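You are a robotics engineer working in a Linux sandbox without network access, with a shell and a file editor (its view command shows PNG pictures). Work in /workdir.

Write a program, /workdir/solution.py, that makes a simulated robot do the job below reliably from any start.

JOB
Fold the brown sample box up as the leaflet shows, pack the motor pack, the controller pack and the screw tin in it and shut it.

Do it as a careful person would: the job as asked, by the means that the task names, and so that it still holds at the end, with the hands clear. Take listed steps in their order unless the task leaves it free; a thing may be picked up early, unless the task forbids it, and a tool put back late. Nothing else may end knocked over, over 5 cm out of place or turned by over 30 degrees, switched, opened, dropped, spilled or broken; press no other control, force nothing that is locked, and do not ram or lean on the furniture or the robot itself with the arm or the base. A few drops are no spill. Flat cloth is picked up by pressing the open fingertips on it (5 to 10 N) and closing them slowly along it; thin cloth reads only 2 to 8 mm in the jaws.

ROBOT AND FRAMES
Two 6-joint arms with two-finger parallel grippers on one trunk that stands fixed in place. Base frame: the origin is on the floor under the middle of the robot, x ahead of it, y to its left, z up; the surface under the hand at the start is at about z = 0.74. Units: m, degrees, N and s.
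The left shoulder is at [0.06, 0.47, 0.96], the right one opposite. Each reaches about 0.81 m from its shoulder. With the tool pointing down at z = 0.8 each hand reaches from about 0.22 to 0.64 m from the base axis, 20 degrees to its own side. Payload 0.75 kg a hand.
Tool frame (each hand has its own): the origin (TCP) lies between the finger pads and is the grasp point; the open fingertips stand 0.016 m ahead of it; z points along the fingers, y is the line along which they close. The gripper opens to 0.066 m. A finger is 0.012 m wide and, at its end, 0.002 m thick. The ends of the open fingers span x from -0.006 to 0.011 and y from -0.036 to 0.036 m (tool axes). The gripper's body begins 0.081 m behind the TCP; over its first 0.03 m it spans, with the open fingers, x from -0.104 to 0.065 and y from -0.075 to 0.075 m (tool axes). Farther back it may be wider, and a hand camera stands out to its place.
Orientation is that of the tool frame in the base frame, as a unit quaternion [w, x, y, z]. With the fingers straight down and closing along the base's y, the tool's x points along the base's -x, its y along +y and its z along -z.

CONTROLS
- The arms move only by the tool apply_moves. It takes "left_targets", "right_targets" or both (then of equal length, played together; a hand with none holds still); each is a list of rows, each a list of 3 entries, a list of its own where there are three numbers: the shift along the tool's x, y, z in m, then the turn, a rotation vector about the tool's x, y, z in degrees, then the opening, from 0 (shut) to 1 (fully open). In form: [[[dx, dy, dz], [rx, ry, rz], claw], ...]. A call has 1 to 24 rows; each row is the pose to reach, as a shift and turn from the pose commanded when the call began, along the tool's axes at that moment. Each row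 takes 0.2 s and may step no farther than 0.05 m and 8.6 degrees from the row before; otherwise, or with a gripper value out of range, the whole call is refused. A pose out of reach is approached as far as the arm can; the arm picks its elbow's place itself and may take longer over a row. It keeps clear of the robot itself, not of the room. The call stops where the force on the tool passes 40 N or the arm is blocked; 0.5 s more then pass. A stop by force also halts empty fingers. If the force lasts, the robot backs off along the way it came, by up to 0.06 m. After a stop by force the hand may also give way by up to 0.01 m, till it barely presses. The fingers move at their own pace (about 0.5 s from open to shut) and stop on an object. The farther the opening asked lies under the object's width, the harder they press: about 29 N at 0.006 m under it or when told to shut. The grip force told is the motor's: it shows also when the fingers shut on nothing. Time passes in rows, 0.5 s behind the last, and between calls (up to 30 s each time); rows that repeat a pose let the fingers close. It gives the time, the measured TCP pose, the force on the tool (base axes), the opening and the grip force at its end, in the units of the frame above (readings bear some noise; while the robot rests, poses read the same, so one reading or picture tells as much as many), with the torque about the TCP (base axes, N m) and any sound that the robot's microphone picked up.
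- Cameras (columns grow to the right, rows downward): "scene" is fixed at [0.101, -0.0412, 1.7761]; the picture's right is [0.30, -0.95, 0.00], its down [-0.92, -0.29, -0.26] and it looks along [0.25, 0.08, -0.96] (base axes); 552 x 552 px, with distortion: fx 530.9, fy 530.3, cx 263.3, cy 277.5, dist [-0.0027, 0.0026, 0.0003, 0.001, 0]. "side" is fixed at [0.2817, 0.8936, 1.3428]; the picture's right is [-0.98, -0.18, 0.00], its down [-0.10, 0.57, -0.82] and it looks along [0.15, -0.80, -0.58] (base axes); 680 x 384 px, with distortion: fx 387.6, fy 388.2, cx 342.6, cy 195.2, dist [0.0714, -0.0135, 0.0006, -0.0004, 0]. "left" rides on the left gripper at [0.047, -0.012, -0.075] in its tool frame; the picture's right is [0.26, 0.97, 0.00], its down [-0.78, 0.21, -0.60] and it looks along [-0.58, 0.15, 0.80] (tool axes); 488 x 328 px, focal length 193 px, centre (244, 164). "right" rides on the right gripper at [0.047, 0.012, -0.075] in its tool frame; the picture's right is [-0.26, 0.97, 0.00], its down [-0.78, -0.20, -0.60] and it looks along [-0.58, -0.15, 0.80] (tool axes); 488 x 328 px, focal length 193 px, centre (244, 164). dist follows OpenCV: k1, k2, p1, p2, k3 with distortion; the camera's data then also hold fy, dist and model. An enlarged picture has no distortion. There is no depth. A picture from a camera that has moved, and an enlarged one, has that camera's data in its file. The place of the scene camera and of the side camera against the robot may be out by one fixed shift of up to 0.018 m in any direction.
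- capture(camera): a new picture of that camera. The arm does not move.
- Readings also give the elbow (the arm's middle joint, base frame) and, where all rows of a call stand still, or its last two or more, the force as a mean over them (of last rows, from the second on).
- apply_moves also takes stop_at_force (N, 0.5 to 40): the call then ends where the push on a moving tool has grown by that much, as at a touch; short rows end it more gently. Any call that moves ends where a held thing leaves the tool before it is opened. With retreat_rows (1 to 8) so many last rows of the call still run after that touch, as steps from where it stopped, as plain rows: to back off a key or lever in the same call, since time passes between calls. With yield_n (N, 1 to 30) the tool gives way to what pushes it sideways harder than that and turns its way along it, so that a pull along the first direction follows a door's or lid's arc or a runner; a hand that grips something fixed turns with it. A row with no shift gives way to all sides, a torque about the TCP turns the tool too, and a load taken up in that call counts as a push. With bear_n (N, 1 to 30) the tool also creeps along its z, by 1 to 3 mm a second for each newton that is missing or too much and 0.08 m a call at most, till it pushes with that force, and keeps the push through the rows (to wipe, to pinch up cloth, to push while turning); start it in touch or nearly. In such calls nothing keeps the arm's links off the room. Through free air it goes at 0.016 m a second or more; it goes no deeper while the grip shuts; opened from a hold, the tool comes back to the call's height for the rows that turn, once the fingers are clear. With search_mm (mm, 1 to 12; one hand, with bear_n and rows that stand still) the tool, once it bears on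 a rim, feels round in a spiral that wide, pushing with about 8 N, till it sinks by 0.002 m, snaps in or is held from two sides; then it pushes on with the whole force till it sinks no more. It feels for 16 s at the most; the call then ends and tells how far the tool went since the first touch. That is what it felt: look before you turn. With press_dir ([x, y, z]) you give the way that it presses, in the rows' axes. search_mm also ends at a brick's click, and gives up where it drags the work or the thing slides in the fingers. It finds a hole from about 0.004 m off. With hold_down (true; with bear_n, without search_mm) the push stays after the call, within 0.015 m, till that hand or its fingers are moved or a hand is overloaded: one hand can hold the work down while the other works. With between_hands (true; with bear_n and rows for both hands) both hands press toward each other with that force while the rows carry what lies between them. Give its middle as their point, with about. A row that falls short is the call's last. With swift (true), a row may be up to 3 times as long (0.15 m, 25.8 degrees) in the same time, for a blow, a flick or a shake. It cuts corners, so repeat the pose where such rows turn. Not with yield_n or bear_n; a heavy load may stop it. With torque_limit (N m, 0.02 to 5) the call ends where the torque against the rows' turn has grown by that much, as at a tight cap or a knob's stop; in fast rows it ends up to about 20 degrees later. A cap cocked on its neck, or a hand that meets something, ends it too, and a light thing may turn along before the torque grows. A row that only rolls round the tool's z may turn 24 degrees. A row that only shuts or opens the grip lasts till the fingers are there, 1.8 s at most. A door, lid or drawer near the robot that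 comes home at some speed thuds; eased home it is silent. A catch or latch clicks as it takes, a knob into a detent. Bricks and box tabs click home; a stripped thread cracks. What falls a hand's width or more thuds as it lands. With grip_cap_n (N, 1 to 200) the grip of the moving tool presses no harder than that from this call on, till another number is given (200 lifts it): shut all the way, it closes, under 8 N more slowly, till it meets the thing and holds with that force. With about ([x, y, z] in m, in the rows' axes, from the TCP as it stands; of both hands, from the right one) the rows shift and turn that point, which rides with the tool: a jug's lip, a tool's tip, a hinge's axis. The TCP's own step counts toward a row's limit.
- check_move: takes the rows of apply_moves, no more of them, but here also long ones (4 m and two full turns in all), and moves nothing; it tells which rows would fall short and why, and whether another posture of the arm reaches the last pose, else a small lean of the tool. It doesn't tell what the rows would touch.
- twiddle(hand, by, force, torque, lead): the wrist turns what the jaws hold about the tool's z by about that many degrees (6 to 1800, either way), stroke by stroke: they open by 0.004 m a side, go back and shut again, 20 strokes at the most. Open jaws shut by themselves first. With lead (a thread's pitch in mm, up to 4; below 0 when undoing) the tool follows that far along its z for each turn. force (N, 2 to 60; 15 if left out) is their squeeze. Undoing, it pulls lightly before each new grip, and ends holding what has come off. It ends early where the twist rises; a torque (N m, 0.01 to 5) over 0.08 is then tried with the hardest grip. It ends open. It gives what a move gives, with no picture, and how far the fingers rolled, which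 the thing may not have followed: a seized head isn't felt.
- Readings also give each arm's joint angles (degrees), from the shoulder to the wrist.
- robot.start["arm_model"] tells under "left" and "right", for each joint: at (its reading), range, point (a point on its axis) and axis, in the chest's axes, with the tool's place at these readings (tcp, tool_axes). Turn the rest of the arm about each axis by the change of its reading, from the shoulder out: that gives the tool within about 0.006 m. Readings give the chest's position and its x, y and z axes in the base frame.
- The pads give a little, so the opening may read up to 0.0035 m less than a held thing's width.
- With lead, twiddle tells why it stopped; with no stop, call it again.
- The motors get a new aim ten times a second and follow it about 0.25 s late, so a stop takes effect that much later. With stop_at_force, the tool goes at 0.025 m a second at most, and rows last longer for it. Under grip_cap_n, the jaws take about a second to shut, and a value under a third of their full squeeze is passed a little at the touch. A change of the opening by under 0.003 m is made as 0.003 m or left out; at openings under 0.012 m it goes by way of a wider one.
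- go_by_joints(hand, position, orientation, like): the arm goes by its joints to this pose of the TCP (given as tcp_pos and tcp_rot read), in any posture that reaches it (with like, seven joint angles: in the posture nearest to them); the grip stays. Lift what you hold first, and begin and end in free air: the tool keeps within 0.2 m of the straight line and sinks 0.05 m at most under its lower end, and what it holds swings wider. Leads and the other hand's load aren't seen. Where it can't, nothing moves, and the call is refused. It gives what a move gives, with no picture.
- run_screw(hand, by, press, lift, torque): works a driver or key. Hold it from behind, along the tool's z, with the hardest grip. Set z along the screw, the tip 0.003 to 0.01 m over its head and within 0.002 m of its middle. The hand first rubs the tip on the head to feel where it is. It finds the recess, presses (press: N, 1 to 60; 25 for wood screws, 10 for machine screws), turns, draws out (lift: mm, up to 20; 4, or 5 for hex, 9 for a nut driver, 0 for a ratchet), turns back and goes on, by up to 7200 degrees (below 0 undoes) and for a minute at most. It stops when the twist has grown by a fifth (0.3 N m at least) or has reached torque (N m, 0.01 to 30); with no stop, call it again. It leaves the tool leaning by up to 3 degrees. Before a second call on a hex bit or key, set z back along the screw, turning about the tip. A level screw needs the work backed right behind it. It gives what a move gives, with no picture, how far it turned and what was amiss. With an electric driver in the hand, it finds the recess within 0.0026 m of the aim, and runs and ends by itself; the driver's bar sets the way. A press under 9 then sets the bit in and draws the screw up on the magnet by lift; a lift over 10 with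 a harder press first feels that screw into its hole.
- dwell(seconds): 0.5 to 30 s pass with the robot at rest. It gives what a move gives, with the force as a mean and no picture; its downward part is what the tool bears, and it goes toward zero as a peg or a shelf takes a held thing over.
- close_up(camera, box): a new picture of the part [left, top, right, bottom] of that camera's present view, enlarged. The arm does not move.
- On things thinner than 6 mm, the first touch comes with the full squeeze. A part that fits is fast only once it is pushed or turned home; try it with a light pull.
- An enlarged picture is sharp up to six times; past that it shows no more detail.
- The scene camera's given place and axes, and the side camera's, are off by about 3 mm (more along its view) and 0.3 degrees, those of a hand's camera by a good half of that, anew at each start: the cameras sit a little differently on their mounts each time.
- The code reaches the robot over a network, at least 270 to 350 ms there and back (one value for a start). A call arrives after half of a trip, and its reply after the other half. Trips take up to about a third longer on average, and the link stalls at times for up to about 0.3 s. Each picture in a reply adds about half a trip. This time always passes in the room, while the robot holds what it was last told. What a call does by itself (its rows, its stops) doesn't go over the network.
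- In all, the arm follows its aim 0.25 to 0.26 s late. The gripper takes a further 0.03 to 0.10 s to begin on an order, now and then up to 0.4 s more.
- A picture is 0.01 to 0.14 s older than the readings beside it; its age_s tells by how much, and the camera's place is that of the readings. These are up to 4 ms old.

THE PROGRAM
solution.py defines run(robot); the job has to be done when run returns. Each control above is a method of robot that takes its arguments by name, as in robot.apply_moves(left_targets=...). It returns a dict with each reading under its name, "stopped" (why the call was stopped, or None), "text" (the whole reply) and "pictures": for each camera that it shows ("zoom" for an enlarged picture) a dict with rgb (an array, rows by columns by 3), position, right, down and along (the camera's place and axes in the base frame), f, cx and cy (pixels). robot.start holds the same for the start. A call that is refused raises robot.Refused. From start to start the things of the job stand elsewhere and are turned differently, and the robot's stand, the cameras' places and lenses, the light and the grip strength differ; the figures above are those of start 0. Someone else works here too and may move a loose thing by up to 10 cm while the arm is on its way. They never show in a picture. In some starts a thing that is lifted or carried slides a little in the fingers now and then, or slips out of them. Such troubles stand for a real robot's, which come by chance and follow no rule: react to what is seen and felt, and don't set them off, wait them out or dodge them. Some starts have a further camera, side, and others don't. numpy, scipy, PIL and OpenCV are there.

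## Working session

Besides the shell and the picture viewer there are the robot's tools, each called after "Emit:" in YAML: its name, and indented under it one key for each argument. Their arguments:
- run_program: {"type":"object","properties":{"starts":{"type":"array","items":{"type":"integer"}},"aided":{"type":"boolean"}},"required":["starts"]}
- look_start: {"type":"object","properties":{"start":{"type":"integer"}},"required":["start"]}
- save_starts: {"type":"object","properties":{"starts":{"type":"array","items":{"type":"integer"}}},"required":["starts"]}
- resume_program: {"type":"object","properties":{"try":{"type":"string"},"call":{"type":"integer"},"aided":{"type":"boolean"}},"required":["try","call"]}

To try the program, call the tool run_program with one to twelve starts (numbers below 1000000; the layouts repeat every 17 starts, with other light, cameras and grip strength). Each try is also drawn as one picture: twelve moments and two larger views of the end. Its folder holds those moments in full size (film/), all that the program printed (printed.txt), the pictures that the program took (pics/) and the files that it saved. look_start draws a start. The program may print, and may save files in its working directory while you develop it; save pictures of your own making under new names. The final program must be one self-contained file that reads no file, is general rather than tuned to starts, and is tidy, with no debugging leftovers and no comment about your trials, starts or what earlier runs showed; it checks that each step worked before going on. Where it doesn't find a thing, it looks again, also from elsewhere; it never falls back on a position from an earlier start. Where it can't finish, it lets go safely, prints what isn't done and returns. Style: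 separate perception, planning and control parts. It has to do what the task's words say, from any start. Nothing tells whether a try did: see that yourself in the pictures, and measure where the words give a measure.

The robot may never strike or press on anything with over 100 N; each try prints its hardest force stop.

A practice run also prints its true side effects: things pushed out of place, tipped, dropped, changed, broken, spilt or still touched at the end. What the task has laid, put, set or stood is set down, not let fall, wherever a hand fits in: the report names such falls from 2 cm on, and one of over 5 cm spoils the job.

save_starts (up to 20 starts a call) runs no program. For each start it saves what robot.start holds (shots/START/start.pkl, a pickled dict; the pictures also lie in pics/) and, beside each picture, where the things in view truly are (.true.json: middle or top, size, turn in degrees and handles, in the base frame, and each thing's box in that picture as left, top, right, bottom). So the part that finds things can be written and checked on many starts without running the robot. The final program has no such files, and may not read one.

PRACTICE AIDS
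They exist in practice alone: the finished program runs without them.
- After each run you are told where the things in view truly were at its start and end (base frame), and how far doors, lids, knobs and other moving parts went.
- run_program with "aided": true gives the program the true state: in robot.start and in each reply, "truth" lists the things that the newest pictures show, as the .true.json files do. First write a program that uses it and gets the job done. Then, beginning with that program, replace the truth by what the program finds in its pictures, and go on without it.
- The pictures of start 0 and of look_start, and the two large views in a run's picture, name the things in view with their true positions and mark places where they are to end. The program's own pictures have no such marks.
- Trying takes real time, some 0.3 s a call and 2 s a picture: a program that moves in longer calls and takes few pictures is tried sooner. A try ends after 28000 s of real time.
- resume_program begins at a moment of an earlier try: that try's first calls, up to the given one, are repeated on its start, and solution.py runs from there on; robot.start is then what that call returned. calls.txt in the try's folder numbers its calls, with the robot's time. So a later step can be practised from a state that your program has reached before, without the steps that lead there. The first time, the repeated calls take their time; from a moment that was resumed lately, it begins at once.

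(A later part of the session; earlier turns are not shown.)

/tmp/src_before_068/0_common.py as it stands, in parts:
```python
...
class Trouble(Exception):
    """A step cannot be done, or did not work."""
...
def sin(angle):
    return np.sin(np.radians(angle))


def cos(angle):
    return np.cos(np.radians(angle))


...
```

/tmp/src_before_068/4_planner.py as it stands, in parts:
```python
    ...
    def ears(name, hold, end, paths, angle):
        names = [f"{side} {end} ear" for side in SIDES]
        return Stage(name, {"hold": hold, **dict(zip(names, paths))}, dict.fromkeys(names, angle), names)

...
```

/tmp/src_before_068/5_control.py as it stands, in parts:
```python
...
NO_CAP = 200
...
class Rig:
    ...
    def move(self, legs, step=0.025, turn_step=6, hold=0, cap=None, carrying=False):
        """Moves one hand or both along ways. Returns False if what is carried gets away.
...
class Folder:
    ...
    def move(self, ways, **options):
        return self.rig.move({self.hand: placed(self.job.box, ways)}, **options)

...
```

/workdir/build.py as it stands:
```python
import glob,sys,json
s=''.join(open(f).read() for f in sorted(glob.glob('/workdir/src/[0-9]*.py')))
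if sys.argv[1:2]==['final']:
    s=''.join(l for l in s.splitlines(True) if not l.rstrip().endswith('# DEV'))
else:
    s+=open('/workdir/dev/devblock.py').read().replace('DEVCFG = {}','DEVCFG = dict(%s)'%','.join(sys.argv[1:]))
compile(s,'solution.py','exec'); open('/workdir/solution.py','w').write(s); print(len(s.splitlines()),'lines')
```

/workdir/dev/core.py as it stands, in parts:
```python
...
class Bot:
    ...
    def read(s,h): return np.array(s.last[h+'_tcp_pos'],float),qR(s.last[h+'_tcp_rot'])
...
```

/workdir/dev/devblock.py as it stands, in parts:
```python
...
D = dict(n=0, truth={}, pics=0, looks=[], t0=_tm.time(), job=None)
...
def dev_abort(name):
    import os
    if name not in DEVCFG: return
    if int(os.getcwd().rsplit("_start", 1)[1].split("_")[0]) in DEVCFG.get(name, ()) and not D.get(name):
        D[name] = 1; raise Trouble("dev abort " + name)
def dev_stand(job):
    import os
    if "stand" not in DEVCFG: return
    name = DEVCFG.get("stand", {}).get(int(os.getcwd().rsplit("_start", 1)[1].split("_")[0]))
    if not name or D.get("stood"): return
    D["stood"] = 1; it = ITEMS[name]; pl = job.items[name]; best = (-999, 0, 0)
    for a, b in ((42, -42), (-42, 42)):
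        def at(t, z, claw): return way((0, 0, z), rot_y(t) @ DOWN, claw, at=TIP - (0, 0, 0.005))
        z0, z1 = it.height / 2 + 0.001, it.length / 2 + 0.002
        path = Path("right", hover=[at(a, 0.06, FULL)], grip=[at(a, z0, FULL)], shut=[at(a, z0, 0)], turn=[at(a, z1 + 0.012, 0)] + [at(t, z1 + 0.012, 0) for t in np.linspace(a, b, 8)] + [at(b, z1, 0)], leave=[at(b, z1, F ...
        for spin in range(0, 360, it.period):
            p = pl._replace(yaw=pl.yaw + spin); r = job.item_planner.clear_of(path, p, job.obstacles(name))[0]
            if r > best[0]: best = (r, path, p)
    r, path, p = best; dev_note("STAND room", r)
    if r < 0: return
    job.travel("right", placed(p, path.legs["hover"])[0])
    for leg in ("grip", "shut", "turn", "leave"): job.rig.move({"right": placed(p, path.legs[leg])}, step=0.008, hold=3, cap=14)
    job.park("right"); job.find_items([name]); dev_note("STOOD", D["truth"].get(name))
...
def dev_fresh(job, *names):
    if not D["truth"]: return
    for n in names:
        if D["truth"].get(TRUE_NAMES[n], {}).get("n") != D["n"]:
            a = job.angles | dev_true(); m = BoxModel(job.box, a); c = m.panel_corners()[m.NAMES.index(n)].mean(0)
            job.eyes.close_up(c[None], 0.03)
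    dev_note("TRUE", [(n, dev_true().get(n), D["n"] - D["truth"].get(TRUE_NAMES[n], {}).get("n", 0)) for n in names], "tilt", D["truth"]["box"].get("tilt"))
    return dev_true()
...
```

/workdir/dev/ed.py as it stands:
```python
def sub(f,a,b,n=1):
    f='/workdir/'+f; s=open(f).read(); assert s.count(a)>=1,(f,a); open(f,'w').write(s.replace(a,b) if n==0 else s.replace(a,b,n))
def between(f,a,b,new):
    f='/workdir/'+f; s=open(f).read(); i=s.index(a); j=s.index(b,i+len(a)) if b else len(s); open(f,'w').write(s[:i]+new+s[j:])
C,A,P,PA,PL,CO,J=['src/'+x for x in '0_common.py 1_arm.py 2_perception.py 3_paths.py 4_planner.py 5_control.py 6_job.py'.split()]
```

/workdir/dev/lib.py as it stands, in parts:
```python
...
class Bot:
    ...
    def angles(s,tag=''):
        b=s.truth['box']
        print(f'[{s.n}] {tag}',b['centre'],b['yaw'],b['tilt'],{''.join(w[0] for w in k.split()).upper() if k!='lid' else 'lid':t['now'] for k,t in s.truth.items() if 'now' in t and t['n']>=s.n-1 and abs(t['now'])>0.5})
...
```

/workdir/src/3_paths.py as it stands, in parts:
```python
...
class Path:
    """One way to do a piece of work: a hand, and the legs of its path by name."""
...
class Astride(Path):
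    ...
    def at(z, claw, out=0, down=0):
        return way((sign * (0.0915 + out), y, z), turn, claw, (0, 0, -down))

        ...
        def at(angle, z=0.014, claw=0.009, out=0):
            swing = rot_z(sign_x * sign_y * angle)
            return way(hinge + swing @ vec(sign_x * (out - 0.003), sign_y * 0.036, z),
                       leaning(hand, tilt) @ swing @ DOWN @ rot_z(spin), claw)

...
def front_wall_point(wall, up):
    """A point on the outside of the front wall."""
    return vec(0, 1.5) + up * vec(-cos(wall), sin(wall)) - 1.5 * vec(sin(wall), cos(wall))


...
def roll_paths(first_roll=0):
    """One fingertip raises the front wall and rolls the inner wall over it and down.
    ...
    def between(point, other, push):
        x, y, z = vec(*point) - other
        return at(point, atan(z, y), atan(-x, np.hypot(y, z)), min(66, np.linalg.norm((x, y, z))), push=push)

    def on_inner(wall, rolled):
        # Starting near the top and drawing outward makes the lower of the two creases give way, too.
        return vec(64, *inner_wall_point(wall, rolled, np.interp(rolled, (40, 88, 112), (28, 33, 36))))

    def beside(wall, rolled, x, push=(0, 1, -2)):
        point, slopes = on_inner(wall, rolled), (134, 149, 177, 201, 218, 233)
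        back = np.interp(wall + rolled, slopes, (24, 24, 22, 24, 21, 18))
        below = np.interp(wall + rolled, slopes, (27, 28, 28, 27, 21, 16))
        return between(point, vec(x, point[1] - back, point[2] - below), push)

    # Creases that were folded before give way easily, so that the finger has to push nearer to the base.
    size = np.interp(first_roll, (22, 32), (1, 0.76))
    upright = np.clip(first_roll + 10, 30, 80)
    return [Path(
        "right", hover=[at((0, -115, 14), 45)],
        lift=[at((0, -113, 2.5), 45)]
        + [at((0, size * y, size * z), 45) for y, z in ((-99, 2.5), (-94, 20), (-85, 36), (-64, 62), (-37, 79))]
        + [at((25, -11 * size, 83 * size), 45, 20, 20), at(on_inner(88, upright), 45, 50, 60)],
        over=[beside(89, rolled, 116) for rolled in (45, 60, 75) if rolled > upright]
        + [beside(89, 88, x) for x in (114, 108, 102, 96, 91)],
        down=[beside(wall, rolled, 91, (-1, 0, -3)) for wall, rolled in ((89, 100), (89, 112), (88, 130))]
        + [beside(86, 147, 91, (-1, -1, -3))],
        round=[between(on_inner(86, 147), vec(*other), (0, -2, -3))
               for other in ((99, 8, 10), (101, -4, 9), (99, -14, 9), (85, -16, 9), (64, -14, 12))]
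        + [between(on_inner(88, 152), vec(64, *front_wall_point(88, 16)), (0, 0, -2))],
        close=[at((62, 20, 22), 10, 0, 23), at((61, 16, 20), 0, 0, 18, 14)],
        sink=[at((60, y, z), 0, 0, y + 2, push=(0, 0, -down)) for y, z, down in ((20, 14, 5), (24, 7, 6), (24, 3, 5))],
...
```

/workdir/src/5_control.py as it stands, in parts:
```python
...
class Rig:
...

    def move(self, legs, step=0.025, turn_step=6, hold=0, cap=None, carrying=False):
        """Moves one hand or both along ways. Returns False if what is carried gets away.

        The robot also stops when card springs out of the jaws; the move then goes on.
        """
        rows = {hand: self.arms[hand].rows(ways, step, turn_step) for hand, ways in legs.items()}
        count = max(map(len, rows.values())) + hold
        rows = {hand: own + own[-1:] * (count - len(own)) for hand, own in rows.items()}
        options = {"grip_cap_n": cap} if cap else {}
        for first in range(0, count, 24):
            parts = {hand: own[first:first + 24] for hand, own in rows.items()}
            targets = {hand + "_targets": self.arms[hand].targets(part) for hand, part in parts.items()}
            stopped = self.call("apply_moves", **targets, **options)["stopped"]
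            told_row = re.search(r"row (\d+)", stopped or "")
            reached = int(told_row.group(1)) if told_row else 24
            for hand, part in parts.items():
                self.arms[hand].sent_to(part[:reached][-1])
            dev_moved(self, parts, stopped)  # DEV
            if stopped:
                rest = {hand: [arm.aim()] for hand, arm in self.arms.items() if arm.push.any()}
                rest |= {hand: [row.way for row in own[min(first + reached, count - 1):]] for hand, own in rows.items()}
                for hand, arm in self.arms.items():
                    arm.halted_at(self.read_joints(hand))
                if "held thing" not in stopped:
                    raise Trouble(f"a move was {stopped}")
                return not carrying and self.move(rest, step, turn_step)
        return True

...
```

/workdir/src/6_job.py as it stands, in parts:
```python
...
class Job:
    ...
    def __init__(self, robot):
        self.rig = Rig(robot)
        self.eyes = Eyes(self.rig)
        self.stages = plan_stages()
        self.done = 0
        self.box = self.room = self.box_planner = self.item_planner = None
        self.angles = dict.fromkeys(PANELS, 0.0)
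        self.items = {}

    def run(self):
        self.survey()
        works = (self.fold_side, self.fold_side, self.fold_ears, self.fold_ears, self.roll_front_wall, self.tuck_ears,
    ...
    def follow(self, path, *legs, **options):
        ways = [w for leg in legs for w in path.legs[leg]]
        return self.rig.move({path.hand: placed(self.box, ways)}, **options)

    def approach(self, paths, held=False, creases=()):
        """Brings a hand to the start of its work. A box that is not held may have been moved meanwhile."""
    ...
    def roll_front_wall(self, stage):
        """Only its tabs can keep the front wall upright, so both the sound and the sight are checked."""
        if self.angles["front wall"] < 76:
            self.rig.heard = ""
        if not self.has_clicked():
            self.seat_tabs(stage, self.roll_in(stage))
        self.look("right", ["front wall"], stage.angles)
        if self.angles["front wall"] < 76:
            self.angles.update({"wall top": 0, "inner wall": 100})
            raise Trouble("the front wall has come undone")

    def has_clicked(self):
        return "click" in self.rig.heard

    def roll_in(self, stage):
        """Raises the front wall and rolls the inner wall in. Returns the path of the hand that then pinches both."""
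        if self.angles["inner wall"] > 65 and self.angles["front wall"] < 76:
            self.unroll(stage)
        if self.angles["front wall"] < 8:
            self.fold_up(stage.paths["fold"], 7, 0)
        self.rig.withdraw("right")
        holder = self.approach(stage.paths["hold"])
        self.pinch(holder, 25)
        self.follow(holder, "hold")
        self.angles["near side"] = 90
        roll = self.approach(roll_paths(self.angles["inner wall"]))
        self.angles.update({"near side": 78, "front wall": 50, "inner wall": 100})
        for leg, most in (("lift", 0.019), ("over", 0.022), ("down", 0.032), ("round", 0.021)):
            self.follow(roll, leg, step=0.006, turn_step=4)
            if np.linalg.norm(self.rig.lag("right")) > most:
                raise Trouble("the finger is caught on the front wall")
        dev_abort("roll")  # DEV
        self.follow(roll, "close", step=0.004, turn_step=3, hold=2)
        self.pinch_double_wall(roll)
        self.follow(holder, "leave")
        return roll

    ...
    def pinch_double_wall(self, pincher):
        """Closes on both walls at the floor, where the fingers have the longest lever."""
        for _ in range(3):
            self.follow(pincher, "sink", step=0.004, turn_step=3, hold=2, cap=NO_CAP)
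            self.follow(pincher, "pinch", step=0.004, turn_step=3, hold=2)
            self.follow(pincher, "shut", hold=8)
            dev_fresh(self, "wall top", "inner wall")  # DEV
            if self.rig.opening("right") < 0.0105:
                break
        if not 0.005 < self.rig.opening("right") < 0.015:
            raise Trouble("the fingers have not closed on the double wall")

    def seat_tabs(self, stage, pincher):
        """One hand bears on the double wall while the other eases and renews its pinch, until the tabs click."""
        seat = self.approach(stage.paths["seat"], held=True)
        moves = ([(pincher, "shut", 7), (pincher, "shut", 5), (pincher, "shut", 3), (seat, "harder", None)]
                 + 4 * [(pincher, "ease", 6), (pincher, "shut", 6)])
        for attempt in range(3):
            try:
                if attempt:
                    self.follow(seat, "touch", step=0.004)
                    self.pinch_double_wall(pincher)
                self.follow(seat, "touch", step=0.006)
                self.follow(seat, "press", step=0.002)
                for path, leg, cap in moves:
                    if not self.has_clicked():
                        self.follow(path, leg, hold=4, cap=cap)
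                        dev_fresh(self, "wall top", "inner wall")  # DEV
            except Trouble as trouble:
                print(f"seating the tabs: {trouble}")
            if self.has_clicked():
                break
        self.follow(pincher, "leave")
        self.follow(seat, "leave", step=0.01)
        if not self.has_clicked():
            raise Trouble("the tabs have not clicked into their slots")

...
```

```bash
cd /workdir; python3 - <<'E'
import sys; sys.path.insert(0,'dev')
from ed import *
sub(CO,'''    def move(self, legs, step=0.025, turn_step=6, hold=0, cap=None, carrying=False):
        """Moves one hand or both along ways. Returns False if what is carried gets away.

        The robot also stops when card springs out of the jaws; the move then goes on.
        """''','''    def move(self, legs, step=0.025, turn_step=6, hold=0, cap=None, carrying=False, jolts=0):
        """Moves one hand or both along ways. Returns False if what is carried gets away.

        The robot also stops when card springs out of the jaws; the move then goes on. So it does, more
        slowly, after as many stops by force as `jolts` allows: card that snaps over jolts the hand on it.
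        """''')
sub(CO,'''                if "held thing" not in stopped:
                    raise Trouble(f"a move was {stopped}")
                return not carrying and self.move(rest, step, turn_step)
''','''                if "held thing" in stopped:
                    return not carrying and self.move(rest, step, turn_step, jolts=jolts)
                if "force" in stopped and jolts:
                    return self.move(rest, step / 2, turn_step / 2, hold, jolts=jolts - 1)
                raise Trouble(f"a move was {stopped}")
''')
sub(J,'''            self.follow(roll, leg, step=0.006, turn_step=4)
''','''            self.follow(roll, leg, step=0.006, turn_step=4, jolts=1)
''')
sub(J,'self.follow(roll, "close", step=0.004, turn_step=3, hold=2)','self.follow(roll, "close", step=0.004, turn_step=3, hold=2, jolts=2)')
sub(J,'''            self.follow(pincher, "sink", step=0.004, turn_step=3, hold=2, cap=NO_CAP)
            self.follow(pincher, "pinch", step=0.004, turn_step=3, hold=2)
            self.follow(pincher, "shut", hold=8)
''','''            self.follow(pincher, "sink", step=0.003, turn_step=3, hold=2, cap=NO_CAP, jolts=2)
            self.follow(pincher, "pinch", step=0.004, turn_step=3, hold=2, jolts=2)
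            self.follow(pincher, "shut", hold=8, jolts=2)
''')
between(J,'''        for attempt in range(3):
            try:
                if attempt:
                    self.follow(seat''','''        if not self.has_clicked():
            raise''','''        for attempt in range(3):
            if attempt:
                self.follow(seat, "touch", step=0.004, jolts=2)
                self.pinch_double_wall(pincher)
            self.follow(seat, "touch", step=0.006, jolts=2)
            self.follow(seat, "press", step=0.002, jolts=2)
            for path, leg, cap in moves:
                if not self.has_clicked():
                    self.follow(path, leg, hold=4, cap=cap, jolts=2)
                    dev_fresh(self, "wall top", "inner wall")  # DEV
            if self.has_clicked():
                break
        self.follow(pincher, "leave", jolts=2)
        self.follow(seat, "leave", step=0.01, jolts=2)
''')
between(PA,'    # Creases that were folded before give way','        over=[beside','''    def lift():
        if first_roll < 24:
            arc = ((-113, 2.5), (-99, 2.5), (-94, 20), (-85, 36), (-64, 62), (-37, 79))
            return [at((0, y, z), 45) for y, z in arc] + [at((25, -11, 83), 45, 20, 20)]
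        # Creases that were rolled before are soft: the front wall itself has to be pushed past the ears.
        return ([at((0, y, 3), 45) for y in (-113, -48)]
                + [at((0, *front_wall_point(wall, 44)), 45, push=(0, 4 * sin(wall), 4 * cos(wall))) for wall in range(18, 91, 18)]
                + [at((0, y, z), 45) for y, z in ((-42, 42), (-49, 47), (-28, 60))] + [at((25, -8, 63), 45, 20, 20)])

    upright = np.clip(first_roll + 10, 30, 80)
    return [Path(
        "right", hover=[at((0, -115, 14), 45)],
        lift=lift() + [at(on_inner(88, upright), 45, 50, 60)],
''')
s=open('dev/devblock.py').read()
s=s.replace('''    if not name or D.get("stood"): return
''','''    D["stands"] = D.get("stands", 0) + 1
    if not name or D.get("stood") or D["stands"] < 2: return
''')
open('dev/devblock.py','w').write(s)
E
sed -n '/^def roll_paths/,/^def unroll_paths/p' src/3_paths.py; grep -h "('inner wall', " runs/06[5-8]*/log.txt | grep -v "front wall" | sed -E "s/.*\('inner wall', ([0-9-]+), ([0-9.]+)\).*/\1 \2/" | sort -n | tr '\n' ';'
```

```text
def roll_paths(first_roll=0):
    """One fingertip raises the front wall and rolls the inner wall over it and down.

    The other finger pushes the far side upright meanwhile, goes round the corner and backs the front wall.
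    """
    def at(point, tilt, swing=0, gap=0, claw=None, push=(0, 0, 0)):
        turn = rot_x(tilt) @ rot_z(swing) @ DOWN
        low_corner = -np.sign(turn[2, 0]) * 0.005 * np.clip(swing / 20, 0, 1)
        return way(MM * (vec(*point) - (0, 76.5, 0)), turn, MM * (gap if claw is None else claw), push,
                   fingertip(1, MM * gap) + (low_corner, 0, 0))

    def between(point, other, push):
        x, y, z = vec(*point) - other
        return at(point, atan(z, y), atan(-x, np.hypot(y, z)), min(66, np.linalg.norm((x, y, z))), push=push)

    def on_inner(wall, rolled):
        # Starting near the top and drawing outward makes the lower of the two creases give way, too.
        return vec(64, *inner_wall_point(wall, rolled, np.interp(rolled, (40, 88, 112), (28, 33, 36))))

    def beside(wall, rolled, x, push=(0, 1, -2)):
        point, slopes = on_inner(wall, rolled), (134, 149, 177, 201, 218, 233)
        back = np.interp(wall + rolled, slopes, (24, 24, 22, 24, 21, 18))
        below = np.interp(wall + rolled, slopes, (27, 28, 28, 27, 21, 16))
        return between(point, vec(x, point[1] - back, point[2] - below), push)

    def lift():
        if first_roll < 24:
            arc = ((-113, 2.5), (-99, 2.5), (-94, 20), (-85, 36), (-64, 62), (-37, 79))
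            return [at((0, y, z), 45) for y, z in arc] + [at((25, -11, 83), 45, 20, 20)]
        # Creases that were rolled before are soft: the front wall itself has to be pushed past the ears.
        return ([at((0, y, 3), 45) for y in (-113, -48)]
                + [at((0, *front_wall_point(wall, 44)), 45, push=(0, 4 * sin(wall), 4 * cos(wall))) for wall in range(18, 91, 18)]
                + [at((0, y, z), 45) for y, z in ((-42, 42), (-49, 47), (-28, 60))] + [at((25, -8, 63), 45, 20, 20)])

    upright = np.clip(first_roll + 10, 30, 80)
    return [Path(
        "right", hover=[at((0, -115, 14), 45)],
        lift=lift() + [at(on_inner(88, upright), 45, 50, 60)],
        over=[beside(89, rolled, 116) for rolled in (45, 60, 75) if rolled > upright]
        + [beside(89, 88, x) for x in (114, 108, 102, 96, 91)],
        down=[beside(wall, rolled, 91, (-1, 0, -3)) for wall, rolled in ((89, 100), (89, 112), (88, 130))]
        + [beside(86, 147, 91, (-1, -1, -3))],
        round=[between(on_inner(86, 147), vec(*other), (0, -2, -3))
               for other in ((99, 8, 10), (101, -4, 9), (99, -14, 9), (85, -16, 9), (64, -14, 12))]
        + [between(on_inner(88, 152), vec(64, *front_wall_point(88, 16)), (0, 0, -2))],
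        close=[at((62, 20, 22), 10, 0, 23), at((61, 16, 20), 0, 0, 18, 14)],
        sink=[at((60, y, z), 0, 0, y + 2, push=(0, 0, -down)) for y, z, down in ((20, 14, 5), (24, 7, 6), (24, 3, 5))],
        pinch=[at((60, y, 3.5), -1, 0, gap, claw, (0, 0, -3)) for y, gap, claw in ((17, 19, 13), (12, 14, 6))],
        shut=[at((60, 3.5, 6), 0)], ease=[at((60, 3.5, 6), 0, claw=13)],
        leave=[at((60, 3.5, 6), 0, claw=26)] * 3 + [at((60, 3.5, 90), 0, claw=26)])]


def unroll_paths():
8 9.5;9 10.2;9 11.4;9 9.7;10 10.5;10 11.3;10 9.7;11 13.4;12 10.8;12 13.2;12 14.9;13 11.2;13 12.9;13 13.5;13 5.7;13 8.9;14 10.2;14 11.1;14 11.5;14 12.1;14 12.8;14 12.9;14 13.1;14 13.2;14 14.3;14 14.6;15 12.1;16 13.2;16 14.8;16 15.2;16 16.2;16 17.2;16 19.6;16 8.7;18 13.1;21 15.4;21 9.7;22 14.9;22 15.2;23 13.6;25 13.4;222 TRUE [('wall top', 71.8, 0), ('inner wall', 108.4, 0)] tilt 1;223 TRUE [('wall top', 70.7, 0), ('inner wall', 109.4, 0)] tilt 0;228 TRUE [('wall top', 80.6, 0), ('inner wall', 99.9, 0)] tilt 2;229 TRUE [('wall top', 76.0, 0), ('inner wall', 104.3, 0)] tilt 1;230 TRUE [('wall top', 79.1, 0), ('inner wall', 101.3, 0)] tilt 1;231 TRUE [('wall top', 80.0, 0), ('inner wall', 100.5, 0)] tilt 1;234 TRUE [('wall top', 70.6, 0), ('inner wall', 109.5, 0)] tilt 0;234 TRUE [('wall top', 71.0, 0), ('inner wall', 109.1, 0)] tilt 0;234 TRUE [('wall top', 71.4, 0), ('inner wall', 108.8, 0)] tilt 0;235 TRUE [('wall top', 70.3, 0), ('inner wall', 109.8, 0)] tilt 0;236 TRUE [('wall top', 70.9, 0), ('inner wall', 109.2, 0)] tilt 0;236 TRUE [('wall top', 71.1, 0), ('inner wall', 109.0, 0)] tilt 0;237 TRUE [('wall top', 70.9, 0), ('inner wall', 109.3, 0)] tilt 0;237 TRUE [('wall top', 71.4, 0), ('inner wall', 108.8, 0)] tilt 0;238 TRUE [('wall top', 57.7, 0), ('inner wall', 121.7, 0)] tilt 0;238 TRUE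 [('wall top', 70.9, 0), ('inner wall', 109.3, 0)] tilt 0;239 TRUE [('wall top', 71.4, 0), ('inner wall', 108.8, 0)] tilt 0;240 TRUE [('wall top', 75.6, 0), ('inner wall', 104.7, 0)] tilt 1;240 TRUE [('wall top', 75.8, 0), ('inner wall', 104.5, 0)] tilt 1;240 TRUE [('wall top', 76.8, 0), ('inner wall', 103.5, 0)] tilt 0;241 TRUE [('wall top', 70.2, 0), ('inner wall', 109.9, 0)] tilt 0;241 TRUE [('wall top', 70.3, 0), ('inner wall', 109.8, 0)] tilt 0;241 TRUE [('wall top', 71.0, 0), ('inner wall', 109.1, 0)] tilt 0;241 TRUE [('wall top', 74.8, 0), ('inner wall', 105.5, 0)] tilt 0;241 TRUE [('wall top', 78.2, 0), ('inner wall', 102.3, 0)] tilt 1;241 TRUE [('wall top', 78.9, 0), ('inner wall', 101.5, 0)] tilt 1;241 TRUE [('wall top', 79.9, 0), ('inner wall', 100.5, 0)] tilt 0;242 TRUE [('wall top', 76.9, 0), ('inner wall', 103.5, 0)] tilt 0;242 TRUE [('wall top', 79.9, 0), ('inner wall', 100.6, 0)] tilt 1;242 TRUE [('wall top', 80.1, 0), ('inner wall', 100.4, 0)] tilt 0;242 TRUE [('wall top', 80.1, 0), ('inner wall', 100.4, 0)] tilt 1;242 TRUE [('wall top', 80.2, 0), ('inner wall', 100.3, 0)] tilt 1;242 TRUE [('wall top', 86.1, 0), ('inner wall', 94.5, 0)] tilt 0;243 TRUE [('wall top', 71.2, 0), ('inner wall', 109.0, 0)] tilt 0;243 TRUE [('wall top', 72.2, 0), ('inner wall', 108.0, 0)] tilt 0;243 TRUE [('wall top', 75.5, 0), ('inner wall', 104.9, 0)] tilt 1;243 TRUE [('wall top', 79.1, 0), ('inner wall', 101.3, 0)] tilt 0;244 TRUE [('wall top', 57.2, 0), ('inner wall', 122.0, 0)] tilt 0;244 TRUE [('wall top', 57.6, 0), ('inner wall', 121.7, 0)] tilt 1;244 TRUE [('wall top', 58.8, 0), ('inner wall', 120.6, 0)] tilt 0;244 TRUE [('wall top', 60.8, 0), ('inner wall', 118.7, 0)] tilt 1;244 TRUE [('wall top', 70.2, 0), ('inner wall', 109.9, 0)] tilt 0;244 TRUE [('wall top', 77.9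, 0), ('inner wall', 102.5, 0)] tilt 1;244 TRUE [('wall top', 80.3, 0), ('inner wall', 100.2, 0)] tilt 0;244 TRUE [('wall top', 80.7, 0), ('inner wall', 99.7, 0)] tilt 0;244 TRUE [('wall top', 82.1, 0), ('inner wall', 98.4, 0)] tilt 0;245 TRUE [('wall top', 63.0, 0), ('inner wall', 116.7, 0)] tilt 1;245 TRUE [('wall top', 80.0, 0), ('inner wall', 100.5, 0)] tilt 1;245 TRUE [('wall top', 85.4, 0), ('inner wall', 95.1, 0)] tilt 0;246 TRUE [('wall top', 70.9, 0), ('inner wall', 109.3, 0)] tilt 0;246 TRUE [('wall top', 71.2, 0), ('inner wall', 108.9, 0)] tilt 0;246 TRUE [('wall top', 73.2, 0), ('inner wall', 107.0, 0)] tilt 0;247 TRUE [('wall top', 70.8, 0), ('inner wall', 109.4, 0)] tilt 0;247 TRUE [('wall top', 71.3, 0), ('inner wall', 108.9, 0)] tilt 0;247 TRUE [('wall top', 76.3, 0), ('inner wall', 104.0, 0)] tilt 1;247 TRUE [('wall top', 79.5, 0), ('inner wall', 100.9, 0)] tilt 0;247 TRUE [('wall top', 83.1, 0), ('inner wall', 97.4, 0)] tilt 1;248 TRUE [('wall top', 70.5, 0), ('inner wall', 109.6, 0)] tilt 0;248 TRUE [('wall top', 71.7, 0), ('inner wall', 108.5, 0)] tilt 0;248 TRUE [('wall top', 79.5, 0), ('inner wall', 101.0, 0)] tilt 1;249 TRUE [('wall top', 70.6, 0), ('inner wall', 109.5, 0)] tilt 0;249 TRUE [('wall top', 80.2, 0), ('inner wall', 100.3, 0)] tilt 1;249 TRUE [('wall top', 83.9, 0), ('inner wall', 96.7, 0)] tilt 1;250 TRUE [('wall top', 60.7, 0), ('inner wall', 118.9, 0)] tilt 1;250 TRUE [('wall top', 60.8, 0), ('inner wall', 118.7, 0)] tilt 1;250 TRUE [('wall top', 60.8, 0), ('inner wall', 118.7, 0)] tilt 1;250 TRUE [('wall top', 74.4, 0), ('inner wall', 105.9, 0)] tilt 1;251 TRUE [('wall top', 60.9, 0), ('inner wall', 118.7, 0)] tilt 1;251 TRUE [('wall top', 61.7, 0), ('inner wall', 117.9, 0)] tilt 1;251 TRUE [('wall top', 63.9, 0), ('inner wall', 115.8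, 0)] tilt 1;251 TRUE [('wall top', 71.5, 0), ('inner wall', 108.7, 0)] tilt 1;251 TRUE [('wall top', 76.2, 0), ('inner wall', 104.2, 0)] tilt 1;252 TRUE [('wall top', 61.0, 0), ('inner wall', 118.5, 0)] tilt 1;252 TRUE [('wall top', 68.5, 0), ('inner wall', 111.5, 0)] tilt 1;252 TRUE [('wall top', 77.9, 0), ('inner wall', 102.5, 0)] tilt 1;252 TRUE [('wall top', 78.0, 0), ('inner wall', 102.5, 0)] tilt 1;252 TRUE [('wall top', 80.9, 0), ('inner wall', 99.6, 0)] tilt 1;252 TRUE [('wall top', 83.8, 0), ('inner wall', 96.7, 0)] tilt 0;253 TRUE [('wall top', 61.4, 0), ('inner wall', 118.2, 0)] tilt 1;253 TRUE [('wall top', 72.8, 0), ('inner wall', 107.4, 0)] tilt 1;253 TRUE [('wall top', 79.4, 0), ('inner wall', 101.0, 0)] tilt 1;253 TRUE [('wall top', 79.6, 0), ('inner wall', 100.9, 0)] tilt 1;253 TRUE [('wall top', 83.9, 0), ('inner wall', 96.6, 0)] tilt 0;253 TRUE [('wall top', 84.6, 0), ('inner wall', 95.9, 0)] tilt 0;254 TRUE [('wall top', 62.1, 0), ('inner wall', 117.6, 0)] tilt 1;254 TRUE [('wall top', 70.9, 0), ('inner wall', 109.2, 0)] tilt 0;254 TRUE [('wall top', 76.2, 0), ('inner wall', 104.1, 0)] tilt 1;254 TRUE [('wall top', 77.1, 0), ('inner wall', 103.3, 0)] tilt 1;254 TRUE [('wall top', 79.3, 0), ('inner wall', 101.1, 0)] tilt 0;254 TRUE [('wall top', 79.9, 0), ('inner wall', 100.5, 0)] tilt 1;255 TRUE [('wall top', 69.2, 0), ('inner wall', 108.1, 0)] tilt 0;255 TRUE [('wall top', 70.4, 0), ('inner wall', 109.8, 0)] tilt 0;255 TRUE [('wall top', 71.6, 0), ('inner wall', 108.5, 0)] tilt 0;255 TRUE [('wall top', 71.7, 0), ('inner wall', 108.5, 0)] tilt 0;255 TRUE [('wall top', 75.3, 0), ('inner wall', 105.1, 0)] tilt 0;255 TRUE [('wall top', 80.0, 0), ('inner wall', 100.4, 0)] tilt 1;255 TRUE [('wall top', 80.0, 0), ('inner wall', 100.5, 0)] tilt 0;256 TRUE [('wall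 top', 77.8, 0), ('inner wall', 102.6, 0)] tilt 0;256 TRUE [('wall top', 83.2, 0), ('inner wall', 97.3, 0)] tilt 0;257 TRUE [('wall top', 79.9, 0), ('inner wall', 100.6, 0)] tilt 0;257 TRUE [('wall top', 80.3, 0), ('inner wall', 100.2, 0)] tilt 2;258 TRUE [('wall top', 60.9, 0), ('inner wall', 118.6, 0)] tilt 0;260 TRUE [('wall top', 80.3, 0), ('inner wall', 100.1, 0)] tilt 1;261 TRUE [('wall top', 62.3, 0), ('inner wall', 117.4, 0)] tilt 1;261 TRUE [('wall top', 72.2, 0), ('inner wall', 108.0, 0)] tilt 0;261 TRUE [('wall top', 74.7, 0), ('inner wall', 105.6, 0)] tilt 0;261 TRUE [('wall top', 77.3, 0), ('inner wall', 103.1, 0)] tilt 0;261 TRUE [('wall top', 83.4, 0), ('inner wall', 97.1, 0)] tilt 0;262 TRUE [('wall top', 62.8, 0), ('inner wall', 116.9, 0)] tilt 1;262 TRUE [('wall top', 76.8, 0), ('inner wall', 103.6, 0)] tilt 0;262 TRUE [('wall top', 80.1, 0), ('inner wall', 100.4, 0)] tilt 0;263 TRUE [('wall top', 63.2, 0), ('inner wall', 116.5, 0)] tilt 1;263 TRUE [('wall top', 78.9, 0), ('inner wall', 101.6, 0)] tilt 0;264 TRUE [('wall top', 63.5, 0), ('inner wall', 116.2, 0)] tilt 1;264 TRUE [('wall top', 70.8, 0), ('inner wall', 109.3, 0)] tilt 0;264 TRUE [('wall top', 79.9, 0), ('inner wall', 100.6, 0)] tilt 0;265 TRUE [('wall top', 63.8, 0), ('inner wall', 116.0, 0)] tilt 1;269 TRUE [('wall top', 60.5, 0), ('inner wall', 119.0, 0)] tilt 1;271 TRUE [('wall top', 57.5, 0), ('inner wall', 121.8, 0)] tilt 0;272 TRUE [('wall top', 61.8, 0), ('inner wall', 117.8, 0)] tilt 1;272 TRUE [('wall top', 71.2, 0), ('inner wall', 108.9, 0)] tilt 1;273 TRUE [('wall top', 62.3, 0), ('inner wall', 117.3, 0)] tilt 1;274 TRUE [('wall top', 62.7, 0), ('inner wall', 117.0, 0)] tilt 1;275 TRUE [('wall top', 63.0, 0), ('inner wall', 116.7, 0)] tilt 1;276 TRUE [('wall top', 63.3, 0), ('inner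 wall', 116.5, 0)] tilt 1;277 TRUE [('wall top', 61.0, 0), ('inner wall', 118.5, 0)] tilt 0;278 TRUE [('wall top', 64.9, 0), ('inner wall', 114.9, 0)] tilt 0;278 TRUE [('wall top', 84.7, 0), ('inner wall', 95.8, 0)] tilt 1;279 TRUE [('wall top', 63.1, 0), ('inner wall', 116.6, 0)] tilt 0;279 TRUE [('wall top', 79.5, 0), ('inner wall', 100.9, 0)] tilt 0;285 TRUE [('wall top', 62.8, 0), ('inner wall', 116.9, 0)] tilt 1;286 TRUE [('wall top', 62.8, 0), ('inner wall', 116.9, 0)] tilt 1;287 TRUE [('wall top', 62.8, 0), ('inner wall', 116.9, 0)] tilt 1;287 TRUE [('wall top', 91.2, 0), ('inner wall', 89.5, 0)] tilt 1;288 TRUE [('wall top', 62.8, 0), ('inner wall', 116.8, 0)] tilt 1;289 TRUE [('wall top', 62.9, 0), ('inner wall', 116.8, 0)] tilt 1;290 TRUE [('wall top', 68.5, 0), ('inner wall', 109.3, 0)] tilt 0;291 TRUE [('wall top', 68.6, 0), ('inner wall', 109.4, 0)] tilt 0;292 TRUE [('wall top', 71.9, 0), ('inner wall', 108.3, 0)] tilt 0;293 TRUE [('wall top', 91.5, 0), ('inner wall', 89.0, 0)] tilt 3;294 TRUE [('wall top', 91.5, 0), ('inner wall', 89.0, 0)] tilt 2;295 TRUE [('wall top', 91.5, 0), ('inner wall', 89.0, 0)] tilt 2;296 TRUE [('wall top', 62.4, 0), ('inner wall', 117.2, 0)] tilt 2;296 TRUE [('wall top', 91.5, 0), ('inner wall', 89.0, 0)] tilt 2;297 TRUE [('wall top', 91.5, 0), ('inner wall', 89.0, 0)] tilt 2;299 TRUE [('wall top', 62.8, 0), ('inner wall', 116.9, 0)] tilt 1;300 TRUE [('wall top', 62.8, 0), ('inner wall', 116.9, 0)] tilt 1;301 TRUE [('wall top', 62.8, 0), ('inner wall', 116.9, 0)] tilt 1;302 TRUE [('wall top', 62.8, 0), ('inner wall', 116.9, 0)] tilt 1;303 TRUE [('wall top', 62.9, 0), ('inner wall', 116.8, 0)] tilt 1;304 TRUE [('wall top', 68.6, 0), ('inner wall', 109.4, 0)] tilt 0;305 TRUE [('wall top', 68.6, 0), ('inner wall', 109.4, 0)] tilt 0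;306 TRUE [('wall top', 71.1, 0), ('inner wall', 109.0, 0)] tilt 0;310 TRUE [('wall top', 62.4, 0), ('inner wall', 117.3, 0)] tilt 2;313 TRUE [('wall top', 63.1, 0), ('inner wall', 116.5, 0)] tilt 1;314 TRUE [('wall top', 64.1, 0), ('inner wall', 115.6, 0)] tilt 1;315 TRUE [('wall top', 65.4, 0), ('inner wall', 114.4, 0)] tilt 1;316 TRUE [('wall top', 67.2, 0), ('inner wall', 112.6, 0)] tilt 0;317 TRUE [('wall top', 69.2, 0), ('inner wall', 110.8, 0)] tilt 0;318 TRUE [('wall top', 79.7, 0), ('inner wall', 99.4, 0)] tilt 0;321 TRUE [('wall top', 70.8, 0), ('inner wall', 109.4, 0)] tilt 0;327 TRUE [('wall top', 84.2, 0), ('inner wall', 96.3, 0)] tilt 0;330 TRUE [('wall top', 91.8, 0), ('inner wall', 88.8, 0)] tilt 1;336 TRUE [('wall top', 92.2, 0), ('inner wall', 88.3, 0)] tilt 2;337 TRUE [('wall top', 92.3, 0), ('inner wall', 88.3, 0)] tilt 2;338 TRUE [('wall top', 92.3, 0), ('inner wall', 88.3, 0)] tilt 2;339 TRUE [('wall top', 92.3, 0), ('inner wall', 88.3, 0)] tilt 2;340 TRUE [('wall top', 92.3, 0), ('inner wall', 88.3, 0)] tilt 2;341 TRUE [('wall top', 94.0, 0), ('inner wall', 86.4, 0)] tilt 0;342 TRUE [('wall top', 94.1, 0), ('inner wall', 86.5, 0)] tilt 0;343 TRUE [('wall top', 94.1, 0), ('inner wall', 86.5, 0)] tilt 0;347 TRUE [('wall top', 92.5, 0), ('inner wall', 88.1, 0)] tilt 0;350 TRUE [('wall top', 92.5, 0), ('inner wall', 88.1, 0)] tilt 2;351 TRUE [('wall top', 92.5, 0), ('inner wall', 88.1, 0)] tilt 2;352 TRUE [('wall top', 92.6, 0), ('inner wall', 88.0, 0)] tilt 2;353 TRUE [('wall top', 92.6, 0), ('inner wall', 88.0, 0)] tilt 2;354 TRUE [('wall top', 92.6, 0), ('inner wall', 88.0, 0)] tilt 2;355 TRUE [('wall top', 94.1, 0), ('inner wall', 86.5, 0)] tilt 0;356 TRUE [('wall top', 94.1, 0), ('inner wall', 86.5, 0)] tilt 0;357 TRUE [('wall top', 94.1, 0), ('inner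 wall', 86.5, 0)] tilt 0;361 TRUE [('wall top', 92.6, 0), ('inner wall', 88.0, 0)] tilt 0;364 TRUE [('wall top', 93.5, 0), ('inner wall', 87.1, 0)] tilt 1;365 TRUE [('wall top', 93.5, 0), ('inner wall', 87.1, 0)] tilt 1;366 TRUE [('wall top', 71.6, 0), ('inner wall', 108.6, 0)] tilt 1;366 TRUE [('wall top', 93.6, 0), ('inner wall', 87.0, 0)] tilt 1;367 TRUE [('wall top', 93.6, 0), ('inner wall', 87.0, 0)] tilt 1;368 TRUE [('wall top', 93.8, 0), ('inner wall', 86.8, 0)] tilt 1;369 TRUE [('wall top', 94.2, 0), ('inner wall', 86.4, 0)] tilt 0;370 TRUE [('wall top', 94.1, 0), ('inner wall', 86.4, 0)] tilt 0;371 TRUE [('wall top', 94.1, 0), ('inner wall', 86.4, 0)] tilt 0;372 TRUE [('wall top', 80.3, 0), ('inner wall', 100.1, 0)] tilt 2;404 TRUE [('wall top', 92.9, 0), ('inner wall', 87.7, 0)] tilt 1;410 TRUE [('wall top', 93.4, 0), ('inner wall', 87.2, 0)] tilt 2;411 TRUE [('wall top', 93.4, 0), ('inner wall', 87.2, 0)] tilt 2;412 TRUE [('wall top', 93.4, 0), ('inner wall', 87.2, 0)] tilt 2;413 TRUE [('wall top', 93.4, 0), ('inner wall', 87.2, 0)] tilt 2;414 TRUE [('wall top', 93.5, 0), ('inner wall', 87.1, 0)] tilt 2;415 TRUE [('wall top', 94.1, 0), ('inner wall', 86.4, 0)] tilt 0;416 TRUE [('wall top', 94.1, 0), ('inner wall', 86.4, 0)] tilt 0;417 TRUE [('wall top', 94.1, 0), ('inner wall', 86.4, 0)] tilt 0;421 TRUE [('wall top', 92.1, 0), ('inner wall', 88.5, 0)] tilt 0;424 TRUE [('wall top', 92.5, 0), ('inner wall', 88.1, 0)] tilt 2;425 TRUE [('wall top', 92.9, 0), ('inner wall', 87.7, 0)] tilt 1;426 TRUE [('wall top', 94.2, 0), ('inner wall', 86.4, 0)] tilt 1;427 TRUE [('wall top', 94.5, 0), ('inner wall', 86.1, 0)] tilt 1;428 TRUE [('wall top', 94.5, 0), ('inner wall', 86.0, 0)] tilt 1;429 TRUE [('wall top', 94.7, 0), ('inner wall', 85.9, 0)] tilt 0;430 TRUE [('wall top',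 94.7, 0), ('inner wall', 85.9, 0)] tilt 0;431 TRUE [('wall top', 94.7, 0), ('inner wall', 85.9, 0)] tilt 0;435 TRUE [('wall top', 93.2, 0), ('inner wall', 87.4, 0)] tilt 1;438 TRUE [('wall top', 93.2, 0), ('inner wall', 87.4, 0)] tilt 2;439 TRUE [('wall top', 93.2, 0), ('inner wall', 87.4, 0)] tilt 2;440 TRUE [('wall top', 93.2, 0), ('inner wall', 87.4, 0)] tilt 2;441 TRUE [('wall top', 93.2, 0), ('inner wall', 87.4, 0)] tilt 2;442 TRUE [('wall top', 93.3, 0), ('inner wall', 87.3, 0)] tilt 2;443 TRUE [('wall top', 94.2, 0), ('inner wall', 86.4, 0)] tilt 0;444 TRUE [('wall top', 94.2, 0), ('inner wall', 86.4, 0)] tilt 0;445 TRUE [('wall top', 94.2, 0), ('inner wall', 86.4, 0)] tilt 0;
```

```bash
cd /workdir; python3 - <<'E'
import sys; sys.path.insert(0,'dev')
from ed import *
sub(PA,'def roll_paths(first_roll=0):','def roll_paths(first_roll=0, soft=False):')
between(PA,'    def lift():\n        if first_roll < 24:','        over=[beside','''    if soft:
        # Creases that were rolled before give way too easily: the front wall itself is pushed past the ears first.
        lift = ([at((0, -113, 3), 45), at((0, -48, 3), 45)]
                + [at((0, *front_wall_point(wall, 44)), 45, push=(0, 4 * sin(wall), 4 * cos(wall)))
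                   for wall in range(18, 91, 18)]
                + [at((0, y, z), 45) for y, z in ((-42, 42), (-49, 47), (-28, 60))] + [at((25, -8, 63), 45, 20, 20)])
    else:
        arc = ((-113, 2.5), (-99, 2.5), (-94, 20), (-85, 36), (-64, 62), (-37, 79))
        lift = [at((0, y, z), 45) for y, z in arc] + [at((25, -11, 83), 45, 20, 20)]
    upright = np.clip(first_roll + 10, 30, 80)
    return [Path(
        "right", hover=[at((0, -115, 14), 45)],
        lift=lift + [at(on_inner(88, upright), 45, 50, 60)],
''')
sub(J,'''        roll = self.approach(roll_paths(self.angles["inner wall"]))
''','''        roll = self.approach(roll_paths(self.angles["inner wall"], self.has_rolled))
        self.has_rolled = True
''')
sub(J,'''        self.items = {}

    def run''','''        self.items = {}
        self.has_rolled = False

    def run''')
sub(J,'''        dev_abort("roll")  # DEV
        self.follow(roll, "close", step=0.004, turn_step=3, hold=2, jolts=2)
        self.pinch_double_wall(roll)
''','''        dev_abort("roll")  # DEV
        self.follow(roll, "close", step=0.004, turn_step=3, hold=2, jolts=2)
        self.pinch_double_wall(roll)
        dev_abort("pinched")  # DEV
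''')
E
python3 build.py until=5 'roll=(24,3,6)' 'pinched=(19,8,11)' 'stand={3:"screw tin",8:"motor pack",6:"controller pack"}'; cd dev; python3 t_plan.py 2>&1 | tail -3
```

```text
2896 lines
    T=truth(i); start=pickle.load(open(f'shots/{i}/start.pkl','rb'))
                                  ~~~~^^^^^^^^^^^^^^^^^^^^^^^^^^^^^
FileNotFoundError: [Errno 2] No such file or directory: 'shots/0/start.pkl'
```

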